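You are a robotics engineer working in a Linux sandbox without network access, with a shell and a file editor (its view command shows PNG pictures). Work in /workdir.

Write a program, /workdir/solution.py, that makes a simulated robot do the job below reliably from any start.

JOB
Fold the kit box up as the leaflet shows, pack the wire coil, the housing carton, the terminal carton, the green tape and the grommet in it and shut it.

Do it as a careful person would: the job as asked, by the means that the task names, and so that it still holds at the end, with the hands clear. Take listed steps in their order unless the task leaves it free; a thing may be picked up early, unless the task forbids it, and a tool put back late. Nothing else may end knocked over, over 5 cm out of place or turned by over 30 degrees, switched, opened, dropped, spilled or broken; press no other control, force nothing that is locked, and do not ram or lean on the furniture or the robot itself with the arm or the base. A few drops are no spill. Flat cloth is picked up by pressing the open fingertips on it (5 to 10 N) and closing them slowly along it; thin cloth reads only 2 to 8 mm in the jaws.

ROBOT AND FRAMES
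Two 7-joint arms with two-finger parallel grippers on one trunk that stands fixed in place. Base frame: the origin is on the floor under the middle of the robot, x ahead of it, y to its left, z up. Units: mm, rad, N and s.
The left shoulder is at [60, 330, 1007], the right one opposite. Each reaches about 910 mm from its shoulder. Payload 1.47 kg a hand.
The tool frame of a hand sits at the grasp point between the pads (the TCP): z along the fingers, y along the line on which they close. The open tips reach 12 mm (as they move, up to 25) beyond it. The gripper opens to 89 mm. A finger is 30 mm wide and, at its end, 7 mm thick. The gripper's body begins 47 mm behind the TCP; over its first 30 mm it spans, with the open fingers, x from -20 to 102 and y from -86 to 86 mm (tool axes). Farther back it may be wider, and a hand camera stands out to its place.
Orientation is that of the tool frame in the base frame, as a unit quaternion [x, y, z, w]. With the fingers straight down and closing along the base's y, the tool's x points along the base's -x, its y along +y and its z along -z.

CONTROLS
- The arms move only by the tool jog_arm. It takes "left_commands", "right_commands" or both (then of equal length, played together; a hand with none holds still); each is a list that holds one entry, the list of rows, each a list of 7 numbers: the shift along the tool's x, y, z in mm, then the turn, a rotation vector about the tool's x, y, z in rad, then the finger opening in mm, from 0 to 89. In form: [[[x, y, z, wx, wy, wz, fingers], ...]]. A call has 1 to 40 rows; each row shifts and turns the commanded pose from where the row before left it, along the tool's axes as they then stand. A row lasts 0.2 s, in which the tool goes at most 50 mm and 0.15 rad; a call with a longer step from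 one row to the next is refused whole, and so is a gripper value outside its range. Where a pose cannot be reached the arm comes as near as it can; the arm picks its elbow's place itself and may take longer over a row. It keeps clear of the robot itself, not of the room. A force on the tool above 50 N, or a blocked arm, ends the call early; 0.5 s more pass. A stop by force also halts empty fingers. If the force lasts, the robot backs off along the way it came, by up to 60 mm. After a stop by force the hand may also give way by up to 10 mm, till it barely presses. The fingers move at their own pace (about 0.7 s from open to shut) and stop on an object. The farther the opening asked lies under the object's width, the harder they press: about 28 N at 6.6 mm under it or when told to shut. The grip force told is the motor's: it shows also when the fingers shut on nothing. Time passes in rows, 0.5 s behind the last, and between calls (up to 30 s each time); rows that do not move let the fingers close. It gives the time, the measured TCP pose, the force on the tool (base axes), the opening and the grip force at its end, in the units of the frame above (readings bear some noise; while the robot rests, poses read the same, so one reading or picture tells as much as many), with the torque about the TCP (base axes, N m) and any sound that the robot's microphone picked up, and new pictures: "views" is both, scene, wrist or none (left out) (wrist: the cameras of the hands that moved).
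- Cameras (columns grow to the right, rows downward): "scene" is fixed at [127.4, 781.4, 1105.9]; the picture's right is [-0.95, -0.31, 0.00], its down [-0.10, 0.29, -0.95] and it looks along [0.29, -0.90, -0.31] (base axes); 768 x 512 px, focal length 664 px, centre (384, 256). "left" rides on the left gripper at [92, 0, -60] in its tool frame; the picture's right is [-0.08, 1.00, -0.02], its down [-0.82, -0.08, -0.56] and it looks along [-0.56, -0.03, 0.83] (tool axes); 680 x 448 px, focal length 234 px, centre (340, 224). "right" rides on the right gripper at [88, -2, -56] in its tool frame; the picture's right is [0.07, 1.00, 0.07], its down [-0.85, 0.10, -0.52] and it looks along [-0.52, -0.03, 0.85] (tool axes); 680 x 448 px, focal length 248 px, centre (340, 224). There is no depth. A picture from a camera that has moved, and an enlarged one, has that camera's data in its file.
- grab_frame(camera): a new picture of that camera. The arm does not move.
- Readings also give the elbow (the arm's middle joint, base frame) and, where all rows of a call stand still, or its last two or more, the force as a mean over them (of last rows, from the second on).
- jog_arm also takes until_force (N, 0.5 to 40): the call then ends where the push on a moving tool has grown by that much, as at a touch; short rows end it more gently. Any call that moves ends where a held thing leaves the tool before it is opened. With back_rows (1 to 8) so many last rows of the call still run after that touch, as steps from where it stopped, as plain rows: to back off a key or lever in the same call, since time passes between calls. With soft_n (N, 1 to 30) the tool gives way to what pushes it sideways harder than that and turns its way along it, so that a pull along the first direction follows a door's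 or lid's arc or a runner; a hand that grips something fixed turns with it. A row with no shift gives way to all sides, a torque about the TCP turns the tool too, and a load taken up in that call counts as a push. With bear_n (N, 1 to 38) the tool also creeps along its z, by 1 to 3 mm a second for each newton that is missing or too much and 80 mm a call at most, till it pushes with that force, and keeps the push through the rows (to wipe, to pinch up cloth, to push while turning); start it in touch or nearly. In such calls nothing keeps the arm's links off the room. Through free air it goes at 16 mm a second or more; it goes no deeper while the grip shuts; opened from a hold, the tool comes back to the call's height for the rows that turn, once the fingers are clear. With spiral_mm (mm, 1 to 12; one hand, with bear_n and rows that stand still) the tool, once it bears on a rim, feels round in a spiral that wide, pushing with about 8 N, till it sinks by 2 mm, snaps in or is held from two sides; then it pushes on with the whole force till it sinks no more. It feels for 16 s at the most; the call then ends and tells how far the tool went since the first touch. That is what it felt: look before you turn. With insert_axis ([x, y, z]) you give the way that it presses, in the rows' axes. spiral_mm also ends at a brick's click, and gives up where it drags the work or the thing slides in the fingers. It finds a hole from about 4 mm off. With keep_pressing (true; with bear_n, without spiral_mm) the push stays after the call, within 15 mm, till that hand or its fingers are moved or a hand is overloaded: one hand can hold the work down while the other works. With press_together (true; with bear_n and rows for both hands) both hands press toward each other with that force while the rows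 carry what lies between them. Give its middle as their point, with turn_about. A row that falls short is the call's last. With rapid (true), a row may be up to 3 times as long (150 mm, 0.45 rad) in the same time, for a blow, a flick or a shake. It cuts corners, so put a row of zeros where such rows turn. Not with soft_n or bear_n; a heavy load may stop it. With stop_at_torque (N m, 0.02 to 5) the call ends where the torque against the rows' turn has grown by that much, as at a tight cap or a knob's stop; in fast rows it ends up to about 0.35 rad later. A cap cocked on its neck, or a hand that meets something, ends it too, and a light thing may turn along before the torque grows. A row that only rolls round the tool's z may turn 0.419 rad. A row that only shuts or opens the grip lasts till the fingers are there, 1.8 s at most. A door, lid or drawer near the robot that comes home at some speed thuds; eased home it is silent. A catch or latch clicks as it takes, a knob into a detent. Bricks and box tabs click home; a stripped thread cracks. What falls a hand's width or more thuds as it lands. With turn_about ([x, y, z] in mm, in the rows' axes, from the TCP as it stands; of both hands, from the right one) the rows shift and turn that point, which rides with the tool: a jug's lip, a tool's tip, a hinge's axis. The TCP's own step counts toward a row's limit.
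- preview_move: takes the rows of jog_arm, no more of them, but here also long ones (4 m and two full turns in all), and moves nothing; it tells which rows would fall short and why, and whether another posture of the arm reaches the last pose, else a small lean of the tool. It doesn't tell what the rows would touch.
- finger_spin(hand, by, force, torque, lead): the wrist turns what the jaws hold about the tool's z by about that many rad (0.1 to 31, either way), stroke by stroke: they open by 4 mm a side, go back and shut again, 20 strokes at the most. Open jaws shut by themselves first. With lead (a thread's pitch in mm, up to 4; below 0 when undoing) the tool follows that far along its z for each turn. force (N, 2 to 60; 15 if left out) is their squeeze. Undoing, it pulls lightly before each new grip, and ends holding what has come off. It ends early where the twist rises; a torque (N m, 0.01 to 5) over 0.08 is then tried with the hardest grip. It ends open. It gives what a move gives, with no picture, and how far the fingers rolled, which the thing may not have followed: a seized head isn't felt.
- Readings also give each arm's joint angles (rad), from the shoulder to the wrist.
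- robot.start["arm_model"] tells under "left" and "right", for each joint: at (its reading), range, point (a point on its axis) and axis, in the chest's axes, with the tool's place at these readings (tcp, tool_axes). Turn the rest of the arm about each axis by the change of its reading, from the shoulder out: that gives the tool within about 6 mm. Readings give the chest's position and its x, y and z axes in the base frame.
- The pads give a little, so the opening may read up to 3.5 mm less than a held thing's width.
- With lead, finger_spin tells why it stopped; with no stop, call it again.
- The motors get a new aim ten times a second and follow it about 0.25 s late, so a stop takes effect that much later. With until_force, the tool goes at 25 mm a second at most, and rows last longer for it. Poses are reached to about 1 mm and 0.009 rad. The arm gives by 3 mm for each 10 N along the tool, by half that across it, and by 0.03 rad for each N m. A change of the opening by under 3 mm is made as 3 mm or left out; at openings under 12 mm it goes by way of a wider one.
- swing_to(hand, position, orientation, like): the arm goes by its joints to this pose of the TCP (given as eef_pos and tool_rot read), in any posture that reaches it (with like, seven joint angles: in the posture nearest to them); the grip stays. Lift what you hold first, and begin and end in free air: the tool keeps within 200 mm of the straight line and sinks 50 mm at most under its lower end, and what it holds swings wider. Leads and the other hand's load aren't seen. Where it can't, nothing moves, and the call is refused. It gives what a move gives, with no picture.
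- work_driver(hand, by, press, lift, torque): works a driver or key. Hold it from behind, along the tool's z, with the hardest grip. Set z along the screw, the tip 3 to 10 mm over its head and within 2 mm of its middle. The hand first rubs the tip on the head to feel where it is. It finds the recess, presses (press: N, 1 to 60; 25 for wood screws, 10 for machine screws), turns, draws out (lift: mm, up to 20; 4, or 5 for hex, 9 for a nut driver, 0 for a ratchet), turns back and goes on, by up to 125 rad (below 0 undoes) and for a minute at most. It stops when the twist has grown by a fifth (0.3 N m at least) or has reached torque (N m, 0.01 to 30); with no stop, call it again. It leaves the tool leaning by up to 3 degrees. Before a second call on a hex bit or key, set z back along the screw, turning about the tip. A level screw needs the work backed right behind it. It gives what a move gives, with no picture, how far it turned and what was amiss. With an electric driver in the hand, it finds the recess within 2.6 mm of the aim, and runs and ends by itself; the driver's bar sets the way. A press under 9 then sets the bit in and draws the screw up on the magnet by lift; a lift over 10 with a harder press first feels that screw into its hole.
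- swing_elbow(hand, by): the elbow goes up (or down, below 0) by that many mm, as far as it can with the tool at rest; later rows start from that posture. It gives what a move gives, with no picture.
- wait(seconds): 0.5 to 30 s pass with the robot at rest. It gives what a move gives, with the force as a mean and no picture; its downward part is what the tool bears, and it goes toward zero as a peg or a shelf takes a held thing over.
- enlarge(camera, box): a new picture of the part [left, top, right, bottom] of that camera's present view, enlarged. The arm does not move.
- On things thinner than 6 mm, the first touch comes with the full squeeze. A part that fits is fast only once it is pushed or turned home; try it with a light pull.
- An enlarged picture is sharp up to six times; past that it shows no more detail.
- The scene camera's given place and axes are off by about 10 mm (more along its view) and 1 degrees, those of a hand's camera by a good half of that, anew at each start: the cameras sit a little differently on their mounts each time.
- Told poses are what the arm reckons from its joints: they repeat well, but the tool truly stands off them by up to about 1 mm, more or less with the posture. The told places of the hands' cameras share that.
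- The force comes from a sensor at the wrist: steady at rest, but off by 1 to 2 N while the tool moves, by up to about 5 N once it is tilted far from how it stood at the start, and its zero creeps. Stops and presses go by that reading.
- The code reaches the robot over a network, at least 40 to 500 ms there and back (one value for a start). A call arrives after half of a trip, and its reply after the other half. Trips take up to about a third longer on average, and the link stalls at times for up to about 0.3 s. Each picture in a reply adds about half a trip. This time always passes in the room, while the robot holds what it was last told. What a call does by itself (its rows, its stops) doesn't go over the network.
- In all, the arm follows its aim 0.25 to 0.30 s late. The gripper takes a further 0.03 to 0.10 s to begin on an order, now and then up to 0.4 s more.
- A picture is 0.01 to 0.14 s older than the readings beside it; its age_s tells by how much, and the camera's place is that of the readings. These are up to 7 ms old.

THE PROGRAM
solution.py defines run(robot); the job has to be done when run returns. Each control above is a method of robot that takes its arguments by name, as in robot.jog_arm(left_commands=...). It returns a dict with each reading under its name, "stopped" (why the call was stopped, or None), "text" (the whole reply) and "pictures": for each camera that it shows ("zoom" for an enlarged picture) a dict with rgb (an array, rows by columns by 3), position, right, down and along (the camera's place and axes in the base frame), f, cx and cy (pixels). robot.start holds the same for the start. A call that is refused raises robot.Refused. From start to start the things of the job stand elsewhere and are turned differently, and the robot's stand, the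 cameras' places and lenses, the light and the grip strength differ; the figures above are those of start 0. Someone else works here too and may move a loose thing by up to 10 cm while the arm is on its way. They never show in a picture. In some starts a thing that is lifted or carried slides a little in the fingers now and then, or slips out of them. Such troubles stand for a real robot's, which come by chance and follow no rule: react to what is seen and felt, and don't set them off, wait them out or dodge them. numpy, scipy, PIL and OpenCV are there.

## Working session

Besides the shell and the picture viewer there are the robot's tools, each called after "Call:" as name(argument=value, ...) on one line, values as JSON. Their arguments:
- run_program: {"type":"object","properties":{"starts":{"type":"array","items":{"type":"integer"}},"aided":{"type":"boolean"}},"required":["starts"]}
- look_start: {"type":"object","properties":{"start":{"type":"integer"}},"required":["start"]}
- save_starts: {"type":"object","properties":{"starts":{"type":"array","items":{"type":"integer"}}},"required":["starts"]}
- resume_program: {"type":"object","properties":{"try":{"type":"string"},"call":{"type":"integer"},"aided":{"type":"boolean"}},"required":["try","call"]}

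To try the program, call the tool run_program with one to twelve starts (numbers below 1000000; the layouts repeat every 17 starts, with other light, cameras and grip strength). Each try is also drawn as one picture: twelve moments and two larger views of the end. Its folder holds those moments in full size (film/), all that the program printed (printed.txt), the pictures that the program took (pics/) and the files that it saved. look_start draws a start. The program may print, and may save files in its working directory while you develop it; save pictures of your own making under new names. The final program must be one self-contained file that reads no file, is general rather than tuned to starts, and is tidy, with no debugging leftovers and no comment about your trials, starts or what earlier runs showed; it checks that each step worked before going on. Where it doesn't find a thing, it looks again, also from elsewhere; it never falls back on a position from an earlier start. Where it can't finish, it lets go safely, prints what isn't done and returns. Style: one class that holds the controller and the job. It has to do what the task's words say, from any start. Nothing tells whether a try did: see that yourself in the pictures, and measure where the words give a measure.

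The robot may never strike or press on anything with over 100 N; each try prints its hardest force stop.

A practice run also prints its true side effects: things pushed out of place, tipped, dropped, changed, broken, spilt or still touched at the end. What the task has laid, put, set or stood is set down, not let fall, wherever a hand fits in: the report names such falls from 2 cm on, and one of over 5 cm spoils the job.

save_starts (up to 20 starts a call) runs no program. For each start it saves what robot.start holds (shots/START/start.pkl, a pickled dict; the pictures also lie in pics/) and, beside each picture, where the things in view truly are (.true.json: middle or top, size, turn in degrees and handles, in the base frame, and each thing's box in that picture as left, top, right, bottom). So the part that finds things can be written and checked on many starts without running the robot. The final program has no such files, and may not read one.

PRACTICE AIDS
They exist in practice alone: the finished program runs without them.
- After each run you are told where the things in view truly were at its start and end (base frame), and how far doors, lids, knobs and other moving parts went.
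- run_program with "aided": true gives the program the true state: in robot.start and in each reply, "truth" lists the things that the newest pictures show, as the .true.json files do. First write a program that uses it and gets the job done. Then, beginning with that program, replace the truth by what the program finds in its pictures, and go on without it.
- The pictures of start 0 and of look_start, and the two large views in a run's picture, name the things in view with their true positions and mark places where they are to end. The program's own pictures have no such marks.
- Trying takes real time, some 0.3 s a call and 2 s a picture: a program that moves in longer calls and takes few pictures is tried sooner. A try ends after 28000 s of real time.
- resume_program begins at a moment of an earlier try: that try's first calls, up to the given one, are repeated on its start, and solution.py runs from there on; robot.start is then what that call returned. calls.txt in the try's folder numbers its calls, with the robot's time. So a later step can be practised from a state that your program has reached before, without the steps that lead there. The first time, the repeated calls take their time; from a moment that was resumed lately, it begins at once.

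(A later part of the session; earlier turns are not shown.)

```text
truly, at the start (base frame, mm): kit box middle [556.0, -80.0, 750.0], turned 23.0 degrees; wire coil middle [608.0, -414.0, 757.0]; kit box inside top [555.0, -78.0, 751.0], turned 23.0 degrees; housing carton middle [492.0, -360.0, 764.0], turned -99.0 degrees; terminal carton middle [645.0, 347.0, 760.0], turned 113.0 degrees; green tape middle [809.0, -270.0, 758.0], turned 142.0 degrees; grommet middle [517.0, 314.0, 762.0], turned 78.0 degrees; kit box left front ear middle [495.0, -238.0, 750.0], turned to -0.0 degrees (shut 90.0, open 0.0); kit box left side middle [448.0, -125.0, 750.0], turned to 0.0 degrees (shut 90.0, open 0.0); kit box lid middle [464.0, 141.0, 750.0], turned to 0.0 degrees (shut 90.0, open 0.0); kit box back wall middle [509.0, 33.0, 750.0], turned to -0.0 degrees (shut 90.0, open 0.0); kit box left lid wing middle [364.0, 103.0, 750.0], turned to 0.0 degrees (shut 90.0, open 0.0); kit box left back ear middle [401.0, -13.0, 750.0], turned to 0.0 degrees (shut 90.0, open 0.0); kit box right lid wing middle [561.0, 185.0, 750.0], turned to 0.0 degrees (shut 90.0, open 0.0); kit box front wall middle [603.0, -193.0, 750.0], turned to -0.0 degrees (shut 90.0, open 0.0); kit box right back ear middle [617.0, 78.0, 750.0], turned to 0.0 degrees (shut 90.0, open 0.0)
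truly, at the end (base frame, mm): kit box middle [556.0, -80.0, 750.0], turned 23.0 degrees; wire coil middle [608.0, -414.0, 757.0]; kit box inside top [555.0, -78.0, 751.0], turned 23.0 degrees; housing carton middle [492.0, -360.0, 764.0], turned -99.0 degrees; terminal carton middle [645.0, 347.0, 760.0], turned 113.0 degrees; green tape middle [809.0, -270.0, 758.0], turned 142.0 degrees; grommet middle [517.0, 314.0, 762.0], turned 78.0 degrees; kit box lid flap middle [420.0, 245.0, 750.0], turned to 0.0 degrees (shut 90.0, open 0.0); kit box left front ear middle [495.0, -238.0, 750.0], turned to -0.0 degrees (shut 90.0, open 0.0); kit box lid middle [464.0, 141.0, 750.0], turned to 0.0 degrees (shut 90.0, open 0.0); kit box right lid wing middle [561.0, 185.0, 750.0], turned to 0.0 degrees (shut 90.0, open 0.0); kit box inner wall middle [625.0, -246.0, 750.0], turned to -0.0 degrees (shut 90.0, open 0.0); kit box left side middle [448.0, -125.0, 750.0], turned to 0.0 degrees (shut 90.0, open 0.0); kit box wall top middle [614.0, -219.0, 750.0], turned to -0.0 degrees (shut 90.0, open 0.0); kit box front wall middle [603.0, -193.0, 750.0], turned to -0.0 degrees (shut 90.0, open 0.0); kit box left lid wing middle [364.0, 103.0, 750.0], turned to 0.0 degrees (shut 90.0, open 0.0)
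truly, parts that move: kit box left front ear turns from 90 (shut) to 0 (open) degrees: -0 at the start, -0 to -0 on the way, -0 at the end; kit box left side turns from 90 (shut) to 0 (open) degrees: 0 at the start, 0 to 0 on the way, 0 at the end; kit box lid turns from 90 (shut) to 0 (open) degrees: 0 at the start, 0 to 0 on the way, 0 at the end; kit box back wall turns from 90 (shut) to 0 (open) degrees: -0 at the start, -0 to -0 on the way, -0 at the end; kit box left lid wing turns from 90 (shut) to 0 (open) degrees: 0 at the start, 0 to 0 on the way, 0 at the end; kit box left back ear turns from 90 (shut) to 0 (open) degrees: 0 at the start, 0 to 0 on the way, 0 at the end; kit box right lid wing turns from 90 (shut) to 0 (open) degrees: 0 at the start, 0 to 0 on the way, 0 at the end; kit box front wall turns from 90 (shut) to 0 (open) degrees: -0 at the start, -0 to -0 on the way, -0 at the end

start 23: the program ran to its end; ended at 70 s after 38 calls; force stops 0; side effects: none; picture: runs/049_start23/film.png
truly, at the start (base frame, mm): kit box middle [480.0, -121.0, 743.0], turned -10.0 degrees; wire coil middle [689.0, -197.0, 750.0]; kit box inside top [480.0, -119.0, 744.0], turned -10.0 degrees; housing carton middle [555.0, 379.0, 756.0], turned 58.0 degrees; terminal carton middle [589.0, -448.0, 755.0], turned 42.0 degrees; green tape middle [369.0, -362.0, 750.0], turned 28.0 degrees; grommet middle [632.0, 497.0, 754.0], turned 156.0 degrees; kit box front wall middle [458.0, -241.0, 743.0], turned to -0.0 degrees (shut 90.0, open 0.0); kit box wall top middle [453.0, -270.0, 743.0], turned to -0.0 degrees (shut 90.0, open 0.0); kit box inner wall middle [448.0, -298.0, 743.0], turned to 0.0 degrees (shut 90.0, open 0.0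); kit box right front ear middle [573.0, -262.0, 743.0], turned to -0.0 degrees (shut 90.0, open 0.0); kit box left front ear middle [343.0, -221.0, 743.0], turned to -0.0 degrees (shut 90.0, open 0.0); kit box right side middle [595.0, -142.0, 743.0], turned to 0.0 degrees (shut 90.0, open 0.0); kit box left lid wing middle [418.0, 137.0, 743.0], turned to 0.0 degrees (shut 90.0, open 0.0); kit box left side middle [364.0, -100.0, 743.0], turned to 0.0 degrees (shut 90.0, open 0.0); kit box lid middle [522.0, 114.0, 743.0], turned to 0.0 degrees (shut 90.0, open 0.0)
truly, at the end (base frame, mm): kit box middle [480.0, -121.0, 743.0], turned -10.0 degrees; wire coil middle [689.0, -197.0, 750.0]; kit box inside top [480.0, -119.0, 744.0], turned -10.0 degrees; housing carton middle [555.0, 379.0, 756.0], turned 58.0 degrees; terminal carton middle [589.0, -448.0, 755.0], turned 42.0 degrees; green tape middle [369.0, -362.0, 750.0], turned 28.0 degrees; grommet middle [632.0, 497.0, 754.0], turned 156.0 degrees; kit box inner wall middle [448.0, -298.0, 743.0], turned to 0.0 degrees (shut 90.0, open 0.0); kit box wall top middle [453.0, -270.0, 743.0], turned to -0.0 degrees (shut 90.0, open 0.0); kit box left front ear middle [343.0, -221.0, 743.0], turned to -0.0 degrees (shut 90.0, open 0.0); kit box front wall middle [458.0, -241.0, 743.0], turned to -0.0 degrees (shut 90.0, open 0.0); kit box right front ear middle [573.0, -262.0, 743.0], turned to -0.0 degrees (shut 90.0, open 0.0); kit box left side middle [364.0, -100.0, 743.0], turned to 0.0 degrees (shut 90.0, open 0.0); kit box lid flap middle [542.0, 225.0, 743.0], turned to 0.0 degrees (shut 90.0, open 0.0); kit box right side middle [595.0, -142.0, 743.0], turned to 0.0 degrees (shut 90.0, open 0.0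); kit box left lid wing middle [418.0, 137.0, 743.0], turned to 0.0 degrees (shut 90.0, open 0.0)
truly, parts that move: kit box front wall turns from 90 (shut) to 0 (open) degrees: -0 at the start, -0 to -0 on the way, -0 at the end; kit box wall top turns from 90 (shut) to 0 (open) degrees: -0 at the start, -0 to -0 on the way, -0 at the end; kit box inner wall turns from 90 (shut) to 0 (open) degrees: 0 at the start, 0 to 0 on the way, 0 at the end; kit box right front ear turns from 90 (shut) to 0 (open) degrees: -0 at the start, -0 to -0 on the way, -0 at the end; kit box left front ear turns from 90 (shut) to 0 (open) degrees: -0 at the start, -0 to -0 on the way, -0 at the end; kit box right side turns from 90 (shut) to 0 (open) degrees: 0 at the start, 0 to 0 on the way, 0 at the end; kit box left lid wing turns from 90 (shut) to 0 (open) degrees: 0 at the start, 0 to 0 on the way, 0 at the end; kit box left side turns from 90 (shut) to 0 (open) degrees: 0 at the start, 0 to 0 on the way, 0 at the end
STOP stopped in row 4 (right hand): the arm was blocked (forearm on something outside); the commanded pose is now the measured one []
STOP stopped in row 8 (right hand): the arm was blocked (forearm on something outside); the commanded pose is now the measured one []
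STOP stopped in row 9 (right hand): the arm was blocked (forearm on something outside); the commanded pose is now the measured one []
STOP stopped in row 3 (right hand): the arm was blocked (forearm on something outside); the commanded pose is now the measured one []
STOP stopped in row 5 (right hand): the arm was blocked (forearm on something outside); the commanded pose is now the measured one []
STOP stopped in row 3 (right hand): the arm was blocked (forearm on something outside); the commanded pose is now the measured one []
STOP stopped in row 4 (right hand): the arm was blocked (forearm on something outside); the commanded pose is now the measured one []
STOP the left arm fell short by 7 mm []

start 24: the program ran to its end; ended at 83 s after 38 calls; force stops 0; side effects: pressed on window with the arm or base; picture: runs/049_start24/film.png
truly, at the start (base frame, mm): kit box middle [580.0, -76.0, 734.0], turned 3.0 degrees; wire coil middle [751.0, -288.0, 741.0]; kit box inside top [580.0, -75.0, 736.0], turned 3.0 degrees; housing carton middle [676.0, 358.0, 748.0], turned -13.0 degrees; terminal carton middle [443.0, -284.0, 746.0], turned 124.0 degrees; green tape middle [461.0, -438.0, 743.0], turned -103.0 degrees; grommet middle [830.0, 240.0, 747.0], turned -85.0 degrees; kit box left lid wing middle [459.0, 160.0, 734.0], turned to 0.0 degrees (shut 90.0, open 0.0); kit box left back ear middle [456.0, 38.0, 734.0], turned to 0.0 degrees (shut 90.0, open 0.0); kit box lid middle [566.0, 162.0, 734.0], turned to 0.0 degrees (shut 90.0, open 0.0); kit box left front ear middle [470.0, -206.0, 734.0], turned to -0.0 degrees (shut 90.0, open 0.0); kit box back wall middle [573.0, 46.0, 734.0], turned to -0.0 degrees (shut 90.0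, open 0.0); kit box lid flap middle [559.0, 275.0, 734.0], turned to 0.0 degrees (shut 90.0, open 0.0); kit box left side middle [463.0, -83.0, 734.0], turned to 0.0 degrees (shut 90.0, open 0.0); kit box front wall middle [587.0, -198.0, 734.0], turned to -0.0 degrees (shut 90.0, open 0.0); kit box wall top middle [589.0, -227.0, 734.0], turned to -0.0 degrees (shut 90.0, open 0.0)
truly, at the end (base frame, mm): kit box middle [580.0, -76.0, 734.0], turned 3.0 degrees; wire coil middle [751.0, -288.0, 741.0]; kit box inside top [580.0, -75.0, 736.0], turned 3.0 degrees; housing carton middle [676.0, 358.0, 748.0], turned -13.0 degrees; terminal carton middle [443.0, -284.0, 746.0], turned 124.0 degrees; green tape middle [461.0, -438.0, 743.0], turned -103.0 degrees; grommet middle [830.0, 240.0, 747.0], turned -85.0 degrees; kit box left front ear middle [470.0, -206.0, 734.0], turned to -0.0 degrees (shut 90.0, open 0.0); kit box inner wall middle [590.0, -256.0, 734.0], turned to 0.0 degrees (shut 90.0, open 0.0); kit box lid flap middle [559.0, 275.0, 734.0], turned to 0.0 degrees (shut 90.0, open 0.0); kit box wall top middle [589.0, -227.0, 734.0], turned to -0.0 degrees (shut 90.0, open 0.0); kit box front wall middle [587.0, -198.0, 734.0], turned to -0.0 degrees (shut 90.0, open 0.0); kit box left lid wing middle [459.0, 160.0, 734.0], turned to 0.0 degrees (shut 90.0, open 0.0); kit box lid middle [566.0, 162.0, 734.0], turned to 0.0 degrees (shut 90.0, open 0.0); kit box left side middle [463.0, -83.0, 734.0], turned to 0.0 degrees (shut 90.0, open 0.0)
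truly, parts that move: kit box left lid wing turns from 90 (shut) to 0 (open) degrees: 0 at the start, 0 to 0 on the way, 0 at the end; kit box left back ear turns from 90 (shut) to 0 (open) degrees: 0 at the start, 0 to 0 on the way, 0 at the end; kit box lid turns from 90 (shut) to 0 (open) degrees: 0 at the start, 0 to 0 on the way, 0 at the end; kit box left front ear turns from 90 (shut) to 0 (open) degrees: -0 at the start, -0 to -0 on the way, -0 at the end; kit box back wall turns from 90 (shut) to 0 (open) degrees: -0 at the start, -0 to -0 on the way, -0 at the end; kit box lid flap turns from 90 (shut) to 0 (open) degrees: 0 at the start, 0 to 0 on the way, 0 at the end; kit box left side turns from 90 (shut) to 0 (open) degrees: 0 at the start, 0 to 0 on the way, 0 at the end; kit box front wall turns from 90 (shut) to 0 (open) degrees: -0 at the start, -0 to -0 on the way, -0 at the end
STOP stopped in row 11 (right hand): the arm was blocked (forearm on something outside); the commanded pose is now the measured one []
STOP stopped in row 11 (right hand): the arm was blocked (forearm on something outside); the commanded pose is now the measured one []
STOP stopped in row 3 (right hand): the arm was blocked (forearm on something outside); the commanded pose is now the measured one []
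STOP stopped in row 6 (right hand): the arm was blocked; the commanded pose is now the measured one []
STOP stopped in row 2 (right hand): the arm was blocked; the commanded pose is now the measured one []
STOP stopped in row 2 (right hand): the arm was blocked (forearm on something outside); the commanded pose is now the measured one []

start 25: the program ran to its end; ended at 71 s after 38 calls; force stops 0; side effects: none; picture: runs/049_start25/film.png
truly, at the start (base frame, mm): kit box middle [621.0, 25.0, 740.0], turned 50.0 degrees; wire coil middle [732.0, -230.0, 748.0]; kit box inside top [619.0, 26.0, 742.0], turned 50.0 degrees; housing carton middle [656.0, 462.0, 753.0], turned -53.0 degrees; terminal carton middle [494.0, 496.0, 752.0], turned 165.0 degrees; green tape middle [592.0, -418.0, 748.0], turned -101.0 degrees; grommet middle [584.0, -265.0, 753.0], turned -11.0 degrees; kit box lid middle [438.0, 180.0, 740.0], turned to -0.0 degrees (shut 90.0, open 0.0); kit box left lid wing middle [366.0, 100.0, 740.0], turned to 0.0 degrees (shut 90.0, open 0.0); kit box back wall middle [528.0, 104.0, 740.0], turned to -0.0 degrees (shut 90.0, open 0.0); kit box lid flap middle [353.0, 252.0, 740.0], turned to 0.0 degrees (shut 90.0, open 0.0); kit box right lid wing middle [505.0, 263.0, 740.0], turned to 0.0 degrees (shut 90.0, open 0.0); kit box left back ear middle [452.0, 14.0, 740.0], turned to 0.0 degrees (shut 90.0, open 0.0); kit box right back ear middle [604.0, 193.0, 740.0], turned to 0.0 degrees (shut 90.0, open 0.0); kit box left side middle [545.0, -65.0, 740.0], turned to 0.0 degrees (shut 90.0, open 0.0); kit box right side middle [697.0, 114.0, 740.0], turned to 0.0 degrees (shut 90.0, open 0.0)
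truly, at the end (base frame, mm): kit box middle [621.0, 25.0, 740.0], turned 50.0 degrees; wire coil middle [732.0, -230.0, 748.0]; kit box inside top [619.0, 26.0, 742.0], turned 50.0 degrees; housing carton middle [656.0, 462.0, 753.0], turned -53.0 degrees; terminal carton middle [494.0, 496.0, 752.0], turned 165.0 degrees; green tape middle [592.0, -418.0, 748.0], turned -101.0 degrees; grommet middle [584.0, -265.0, 753.0], turned -11.0 degrees; kit box lid flap middle [353.0, 252.0, 740.0], turned to 0.0 degrees (shut 90.0, open 0.0); kit box right lid wing middle [505.0, 263.0, 740.0], turned to 0.0 degrees (shut 90.0, open 0.0); kit box lid middle [438.0, 180.0, 740.0], turned to -0.0 degrees (shut 90.0, open 0.0); kit box right back ear middle [604.0, 193.0, 740.0], turned to 0.0 degrees (shut 90.0, open 0.0); kit box left lid wing middle [366.0, 100.0, 740.0], turned to 0.0 degrees (shut 90.0, open 0.0)
truly, parts that move: kit box lid turns from 90 (shut) to 0 (open) degrees: -0 at the start, -0 to -0 on the way, -0 at the end; kit box left lid wing turns from 90 (shut) to 0 (open) degrees: 0 at the start, 0 to 0 on the way, 0 at the end; kit box back wall turns from 90 (shut) to 0 (open) degrees: -0 at the start, -0 to -0 on the way, -0 at the end; kit box lid flap turns from 90 (shut) to 0 (open) degrees: 0 at the start, 0 to 0 on the way, 0 at the end; kit box right lid wing turns from 90 (shut) to 0 (open) degrees: 0 at the start, 0 to 0 on the way, 0 at the end; kit box left back ear turns from 90 (shut) to 0 (open) degrees: 0 at the start, 0 to 0 on the way, 0 at the end; kit box right back ear turns from 90 (shut) to 0 (open) degrees: 0 at the start, 0 to 0 on the way, 0 at the end; kit box left side turns from 90 (shut) to 0 (open) degrees: 0 at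 the start, 0 to 0 on the way, 0 at the end
STOP stopped in row 3 (right hand): the arm was blocked (forearm on something outside); the commanded pose is now the measured one []
STOP stopped in row 4 (right hand): the arm was blocked (forearm on something outside); the commanded pose is now the measured one []

start 27: the program ran to its end; ended at 67 s after 38 calls; force stops 0; side effects: none; picture: runs/049_start27/film.png
truly, at the start (base frame, mm): kit box middle [640.0, -122.0, 733.0], turned 0.0 degrees; wire coil middle [808.0, -368.0, 740.0]; kit box inside top [640.0, -121.0, 735.0], turned 0.0 degrees; housing carton middle [557.0, -382.0, 748.0], turned 53.0 degrees; terminal carton middle [754.0, 329.0, 745.0], turned 173.0 degrees; green tape middle [532.0, 347.0, 741.0], turned 8.0 degrees; grommet middle [662.0, -473.0, 746.0], turned -11.0 degrees; kit box left back ear middle [522.0, -1.0, 733.0], turned to 0.0 degrees (shut 90.0, open 0.0); kit box left lid wing middle [532.0, 120.0, 733.0], turned to 0.0 degrees (shut 90.0, open 0.0); kit box left side middle [523.0, -123.0, 733.0], turned to 0.0 degrees (shut 90.0, open 0.0); kit box back wall middle [639.0, 0.0, 733.0], turned to -0.0 degrees (shut 90.0, open 0.0); kit box lid middle [639.0, 117.0, 733.0], turned to 0.0 degrees (shut 90.0, open 0.0); kit box lid flap middle [638.0, 229.0, 733.0], turned to 0.0 degrees (shut 90.0, open 0.0)
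truly, at the end (base frame, mm): kit box middle [640.0, -122.0, 733.0], turned 0.0 degrees; wire coil middle [808.0, -368.0, 740.0]; kit box inside top [640.0, -121.0, 735.0], turned 0.0 degrees; housing carton middle [557.0, -382.0, 748.0], turned 53.0 degrees; terminal carton middle [754.0, 329.0, 745.0], turned 173.0 degrees; green tape middle [532.0, 347.0, 741.0], turned 8.0 degrees; grommet middle [662.0, -473.0, 746.0], turned -11.0 degrees; kit box left front ear middle [524.0, -246.0, 733.0], turned to -0.0 degrees (shut 90.0, open 0.0); kit box inner wall middle [641.0, -302.0, 733.0], turned to 0.0 degrees (shut 90.0, open 0.0); kit box wall top middle [641.0, -274.0, 733.0], turned to -0.0 degrees (shut 90.0, open 0.0); kit box front wall middle [641.0, -245.0, 733.0], turned to -0.0 degrees (shut 90.0, open 0.0); kit box lid flap middle [638.0, 229.0, 733.0], turned to 0.0 degrees (shut 90.0, open 0.0)
truly, parts that move: kit box left back ear turns from 90 (shut) to 0 (open) degrees: 0 at the start, 0 to 0 on the way, 0 at the end; kit box left lid wing turns from 90 (shut) to 0 (open) degrees: 0 at the start, 0 to 0 on the way, 0 at the end; kit box left side turns from 90 (shut) to 0 (open) degrees: 0 at the start, 0 to 0 on the way, 0 at the end; kit box back wall turns from 90 (shut) to 0 (open) degrees: -0 at the start, -0 to -0 on the way, -0 at the end; kit box lid turns from 90 (shut) to 0 (open) degrees: 0 at the start, 0 to 0 on the way, 0 at the end; kit box lid flap turns from 90 (shut) to 0 (open) degrees: 0 at the start, 0 to 0 on the way, 0 at the end; kit box left front ear turns from 90 (shut) to 0 (open) degrees: -0 at the start, -0 to -0 on the way, -0 at the end; kit box inner wall turns from 90 (shut) to 0 (open) degrees: 0 at the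 start, 0 to 0 on the way, 0 at the end

start 28: the program ran to its end; ended at 76 s after 38 calls; force stops 0; side effects: none; picture: runs/049_start28/film.png
truly, at the start (base frame, mm): kit box middle [457.0, -83.0, 739.0], turned -10.0 degrees; wire coil middle [693.0, -482.0, 745.0]; kit box inside top [458.0, -81.0, 740.0], turned -10.0 degrees; housing carton middle [404.0, -389.0, 751.0], turned -161.0 degrees; terminal carton middle [503.0, -369.0, 750.0], turned 25.0 degrees; green tape middle [423.0, 374.0, 747.0], turned -114.0 degrees; grommet middle [379.0, 298.0, 750.0], turned -173.0 degrees; kit box inner wall middle [425.0, -260.0, 739.0], turned to 0.0 degrees (shut 90.0, open 0.0); kit box back wall middle [479.0, 37.0, 739.0], turned to -0.0 degrees (shut 90.0, open 0.0); kit box wall top middle [430.0, -232.0, 739.0], turned to -0.0 degrees (shut 90.0, open 0.0); kit box right front ear middle [551.0, -225.0, 739.0], turned to -0.0 degrees (shut 90.0, open 0.0); kit box front wall middle [435.0, -203.0, 739.0], turned to -0.0 degrees (shut 90.0, open 0.0); kit box left back ear middle [364.0, 58.0, 739.0], turned to 0.0 degrees (shut 90.0, open 0.0); kit box lid middle [500.0, 152.0, 739.0], turned to 0.0 degrees (shut 90.0, open 0.0); kit box left lid wing middle [396.0, 175.0, 739.0], turned to 0.0 degrees (shut 90.0, open 0.0); kit box right back ear middle [594.0, 16.0, 739.0], turned to 0.0 degrees (shut 90.0, open 0.0)
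truly, at the end (base frame, mm): kit box middle [457.0, -83.0, 739.0], turned -10.0 degrees; wire coil middle [693.0, -482.0, 745.0]; kit box inside top [458.0, -81.0, 740.0], turned -10.0 degrees; housing carton middle [404.0, -389.0, 751.0], turned -161.0 degrees; terminal carton middle [503.0, -369.0, 750.0], turned 25.0 degrees; green tape middle [423.0, 374.0, 747.0], turned -114.0 degrees; grommet middle [379.0, 298.0, 750.0], turned -173.0 degrees; spray bottle middle [399.0, -587.0, 872.0], turned -38.0 degrees; kit box inner wall middle [425.0, -260.0, 739.0], turned to 0.0 degrees (shut 90.0, open 0.0); kit box wall top middle [430.0, -232.0, 739.0], turned to -0.0 degrees (shut 90.0, open 0.0); kit box lid flap middle [521.0, 263.0, 739.0], turned to 0.0 degrees (shut 90.0, open 0.0); kit box front wall middle [435.0, -203.0, 739.0], turned to -0.0 degrees (shut 90.0, open 0.0); kit box left lid wing middle [396.0, 175.0, 739.0], turned to 0.0 degrees (shut 90.0, open 0.0); kit box left front ear middle [320.0, -183.0, 739.0], turned to -0.0 degrees (shut 90.0, open 0.0); kit box right front ear middle [551.0, -225.0, 739.0], turned to -0.0 degrees (shut 90.0, open 0.0); kit box lid middle [500.0, 152.0, 739.0], turned to 0.0 degrees (shut 90.0, open 0.0)
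truly, parts that move: kit box inner wall turns from 90 (shut) to 0 (open) degrees: 0 at the start, 0 to 0 on the way, 0 at the end; kit box back wall turns from 90 (shut) to 0 (open) degrees: -0 at the start, -0 to -0 on the way, -0 at the end; kit box wall top turns from 90 (shut) to 0 (open) degrees: -0 at the start, -0 to -0 on the way, -0 at the end; kit box right front ear turns from 90 (shut) to 0 (open) degrees: -0 at the start, -0 to -0 on the way, -0 at the end; kit box front wall turns from 90 (shut) to 0 (open) degrees: -0 at the start, -0 to -0 on the way, -0 at the end; kit box left back ear turns from 90 (shut) to 0 (open) degrees: 0 at the start, 0 to 0 on the way, 0 at the end; kit box lid turns from 90 (shut) to 0 (open) degrees: 0 at the start, 0 to 0 on the way, 0 at the end; kit box left lid wing turns from 90 (shut) to 0 (open) degrees: 0 at the start, 0 to 0 on the way, 0 at the end

start 30: the program ran to its end; ended at 67 s after 38 calls; force stops 0; side effects: none; picture: runs/049_start30/film.png
truly, at the start (base frame, mm): kit box middle [619.0, 151.0, 746.0], turned 174.0 degrees; wire coil middle [726.0, -273.0, 753.0]; kit box inside top [619.0, 150.0, 747.0], turned 174.0 degrees; housing carton middle [430.0, 286.0, 759.0], turned -70.0 degrees; terminal carton middle [598.0, 488.0, 757.0], turned -14.0 degrees; green tape middle [662.0, -431.0, 753.0], turned 104.0 degrees; grommet middle [540.0, -267.0, 758.0], turned -113.0 degrees; kit box right lid wing middle [487.0, -79.0, 746.0], turned to 0.0 degrees (shut 90.0, open 0.0); kit box lid flap middle [582.0, -198.0, 746.0], turned to 0.0 degrees (shut 90.0, open 0.0); kit box right side middle [503.0, 164.0, 746.0], turned to 0.0 degrees (shut 90.0, open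 0.0); kit box lid middle [594.0, -87.0, 746.0], turned to 0.0 degrees (shut 90.0, open 0.0); kit box right front ear middle [516.0, 286.0, 746.0], turned to -0.0 degrees (shut 90.0, open 0.0); kit box right back ear middle [490.0, 43.0, 746.0], turned to 0.0 degrees (shut 90.0, open 0.0); kit box front wall middle [632.0, 273.0, 746.0], turned to -0.0 degrees (shut 90.0, open 0.0); kit box back wall middle [607.0, 30.0, 746.0], turned to -0.0 degrees (shut 90.0, open 0.0); kit box left lid wing middle [700.0, -101.0, 746.0], turned to 0.0 degrees (shut 90.0, open 0.0)
truly, at the end (base frame, mm): kit box middle [619.0, 151.0, 746.0], turned 174.0 degrees; wire coil middle [726.0, -273.0, 753.0]; kit box inside top [619.0, 150.0, 747.0], turned 174.0 degrees; housing carton middle [430.0, 286.0, 759.0], turned -70.0 degrees; terminal carton middle [598.0, 488.0, 757.0], turned -14.0 degrees; green tape middle [662.0, -431.0, 753.0], turned 104.0 degrees; grommet middle [540.0, -267.0, 758.0], turned -113.0 degrees; kit box right front ear middle [516.0, 286.0, 746.0], turned to -0.0 degrees (shut 90.0, open 0.0); kit box inner wall middle [638.0, 330.0, 746.0], turned to 0.0 degrees (shut 90.0, open 0.0); kit box wall top middle [635.0, 302.0, 746.0], turned to -0.0 degrees (shut 90.0, open 0.0); kit box right side middle [503.0, 164.0, 746.0], turned to 0.0 degrees (shut 90.0, open 0.0); kit box front wall middle [632.0, 273.0, 746.0], turned to -0.0 degrees (shut 90.0, open 0.0); kit box lid flap middle [582.0, -198.0, 746.0], turned to 0.0 degrees (shut 90.0, open 0.0)
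truly, parts that move: kit box right lid wing turns from 90 (shut) to 0 (open) degrees: 0 at the start, 0 to 0 on the way, 0 at the end; kit box lid flap turns from 90 (shut) to 0 (open) degrees: 0 at the start, 0 to 0 on the way, 0 at the end; kit box right side turns from 90 (shut) to 0 (open) degrees: 0 at the start, 0 to 0 on the way, 0 at the end; kit box lid turns from 90 (shut) to 0 (open) degrees: 0 at the start, 0 to 0 on the way, 0 at the end; kit box right front ear turns from 90 (shut) to 0 (open) degrees: -0 at the start, -0 to -0 on the way, -0 at the end; kit box right back ear turns from 90 (shut) to 0 (open) degrees: 0 at the start, 0 to 0 on the way, 0 at the end; kit box front wall turns from 90 (shut) to 0 (open) degrees: -0 at the start, -0 to -0 on the way, -0 at the end; kit box back wall turns from 90 (shut) to 0 (open) degrees: -0 at the start, -0 to -0 on the way, -0 at the end

start 32: the program ran to its end; ended at 66 s after 38 calls; force stops 0; side effects: none; picture: runs/049_start32/film.png
truly, at the start (base frame, mm): kit box middle [511.0, -156.0, 747.0], turned -6.0 degrees; wire coil middle [481.0, -417.0, 754.0]; kit box inside top [511.0, -154.0, 748.0], turned -6.0 degrees; housing carton middle [499.0, 319.0, 761.0], turned -54.0 degrees; terminal carton middle [474.0, -532.0, 759.0], turned 135.0 degrees; green tape middle [725.0, -414.0, 755.0], turned 110.0 degrees; grommet middle [379.0, 48.0, 759.0], turned -92.0 degrees; kit box inner wall middle [492.0, -334.0, 747.0], turned to 0.0 degrees (shut 90.0, open 0.0); kit box wall top middle [495.0, -306.0, 747.0], turned to -0.0 degrees (shut 90.0, open 0.0); kit box left front ear middle [382.0, -265.0, 747.0], turned to -0.0 degrees (shut 90.0, open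 0.0); kit box front wall middle [498.0, -277.0, 747.0], turned to -0.0 degrees (shut 90.0, open 0.0); kit box left back ear middle [408.0, -22.0, 747.0], turned to 0.0 degrees (shut 90.0, open 0.0); kit box back wall middle [524.0, -34.0, 747.0], turned to -0.0 degrees (shut 90.0, open 0.0); kit box left lid wing middle [430.0, 97.0, 747.0], turned to 0.0 degrees (shut 90.0, open 0.0); kit box lid middle [536.0, 82.0, 747.0], turned to 0.0 degrees (shut 90.0, open 0.0); kit box left side middle [395.0, -143.0, 747.0], turned to 0.0 degrees (shut 90.0, open 0.0)
truly, at the end (base frame, mm): kit box middle [511.0, -156.0, 747.0], turned -6.0 degrees; wire coil middle [481.0, -417.0, 754.0]; kit box inside top [511.0, -154.0, 748.0], turned -6.0 degrees; housing carton middle [499.0, 319.0, 761.0], turned -54.0 degrees; terminal carton middle [474.0, -532.0, 759.0], turned 135.0 degrees; green tape middle [725.0, -414.0, 755.0], turned 110.0 degrees; grommet middle [379.0, 48.0, 759.0], turned -92.0 degrees; kit box inner wall middle [492.0, -334.0, 747.0], turned to 0.0 degrees (shut 90.0, open 0.0); kit box wall top middle [495.0, -306.0, 747.0], turned to -0.0 degrees (shut 90.0, open 0.0); kit box left front ear middle [382.0, -265.0, 747.0], turned to -0.0 degrees (shut 90.0, open 0.0); kit box front wall middle [498.0, -277.0, 747.0], turned to -0.0 degrees (shut 90.0, open 0.0); kit box right front ear middle [615.0, -290.0, 747.0], turned to -0.0 degrees (shut 90.0, open 0.0); kit box lid flap middle [548.0, 194.0, 747.0], turned to 0.0 degrees (shut 90.0, open 0.0); kit box left side middle [395.0, -143.0, 747.0], turned to 0.0 degrees (shut 90.0, open 0.0); kit box left lid wing middle [430.0, 97.0, 747.0], turned to 0.0 degrees (shut 90.0, open 0.0)
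truly, parts that move: kit box inner wall turns from 90 (shut) to 0 (open) degrees: 0 at the start, 0 to 0 on the way, 0 at the end; kit box wall top turns from 90 (shut) to 0 (open) degrees: -0 at the start, -0 to -0 on the way, -0 at the end; kit box left front ear turns from 90 (shut) to 0 (open) degrees: -0 at the start, -0 to -0 on the way, -0 at the end; kit box front wall turns from 90 (shut) to 0 (open) degrees: -0 at the start, -0 to -0 on the way, -0 at the end; kit box left back ear turns from 90 (shut) to 0 (open) degrees: 0 at the start, 0 to 0 on the way, 0 at the end; kit box back wall turns from 90 (shut) to 0 (open) degrees: -0 at the start, -0 to -0 on the way, -0 at the end; kit box left lid wing turns from 90 (shut) to 0 (open) degrees: 0 at the start, 0 to 0 on the way, 0 at the end; kit box lid turns from 90 (shut) to 0 (open) degrees: 0 at the start, 0 to 0 on the way, 0 at the end

start 33: the program ran to its end; ended at 67 s after 38 calls; force stops 0; side effects: none; picture: runs/049_start33/film.png
truly, at the start (base frame, mm): kit box middle [611.0, 30.0, 743.0], turned -7.0 degrees; wire coil middle [495.0, -406.0, 749.0]; kit box inside top [612.0, 32.0, 744.0], turned -7.0 degrees; housing carton middle [528.0, -311.0, 756.0], turned -113.0 degrees; terminal carton middle [632.0, 476.0, 755.0], turned -125.0 degrees; green tape middle [663.0, -335.0, 750.0], turned 132.0 degrees; grommet middle [477.0, 353.0, 755.0], turned -81.0 degrees; kit box left back ear middle [511.0, 166.0, 743.0], turned to 0.0 degrees (shut 90.0, open 0.0); kit box left side middle [495.0, 45.0, 743.0], turned to 0.0 degrees (shut 90.0, open 0.0); kit box left lid wing middle [536.0, 284.0, 743.0], turned to 0.0 degrees (shut 90.0, open 0.0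); kit box back wall middle [627.0, 151.0, 743.0], turned to -0.0 degrees (shut 90.0, open 0.0); kit box left front ear middle [480.0, -76.0, 743.0], turned to -0.0 degrees (shut 90.0, open 0.0); kit box inner wall middle [588.0, -148.0, 743.0], turned to 0.0 degrees (shut 90.0, open 0.0); kit box lid middle [642.0, 267.0, 743.0], turned to 0.0 degrees (shut 90.0, open 0.0); kit box wall top middle [592.0, -120.0, 743.0], turned to -0.0 degrees (shut 90.0, open 0.0); kit box front wall middle [596.0, -91.0, 743.0], turned to -0.0 degrees (shut 90.0, open 0.0)
truly, at the end (base frame, mm): kit box middle [611.0, 30.0, 743.0], turned -7.0 degrees; wire coil middle [495.0, -406.0, 749.0]; kit box inside top [612.0, 32.0, 744.0], turned -7.0 degrees; housing carton middle [528.0, -311.0, 756.0], turned -113.0 degrees; terminal carton middle [632.0, 476.0, 755.0], turned -125.0 degrees; green tape middle [663.0, -335.0, 750.0], turned 132.0 degrees; grommet middle [477.0, 353.0, 755.0], turned -81.0 degrees; kit box left lid wing middle [536.0, 284.0, 743.0], turned to 0.0 degrees (shut 90.0, open 0.0); kit box lid flap middle [656.0, 379.0, 743.0], turned to 0.0 degrees (shut 90.0, open 0.0); kit box left back ear middle [511.0, 166.0, 743.0], turned to 0.0 degrees (shut 90.0, open 0.0); kit box lid middle [642.0, 267.0, 743.0], turned to 0.0 degrees (shut 90.0, open 0.0)
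truly, parts that move: kit box left back ear turns from 90 (shut) to 0 (open) degrees: 0 at the start, 0 to 0 on the way, 0 at the end; kit box left side turns from 90 (shut) to 0 (open) degrees: 0 at the start, 0 to 0 on the way, 0 at the end; kit box left lid wing turns from 90 (shut) to 0 (open) degrees: 0 at the start, 0 to 0 on the way, 0 at the end; kit box back wall turns from 90 (shut) to 0 (open) degrees: -0 at the start, -0 to -0 on the way, -0 at the end; kit box left front ear turns from 90 (shut) to 0 (open) degrees: -0 at the start, -0 to -0 on the way, -0 at the end; kit box inner wall turns from 90 (shut) to 0 (open) degrees: 0 at the start, 0 to 0 on the way, 0 at the end; kit box lid turns from 90 (shut) to 0 (open) degrees: 0 at the start, 0 to 0 on the way, 0 at the end; kit box wall top turns from 90 (shut) to 0 (open) degrees: -0 at the start, -0 to -0 on the way, -0 at the end
STOP stopped in row 4 (right hand): the arm was blocked (forearm on something outside); the commanded pose is now the measured one []
STOP the right arm fell short by 8 mm ['right hand out of reach, approached as far as the arm can: row 11 (row 11: the arm is stretched; short by 10.0 mm and 0.14 rad)']
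STOP the right arm fell short by 19 mm ['right hand out of reach, approached as far as the arm can: row 11 (row 11: the arm is stretched; short by 3.0 mm and 0.14 rad)']
```

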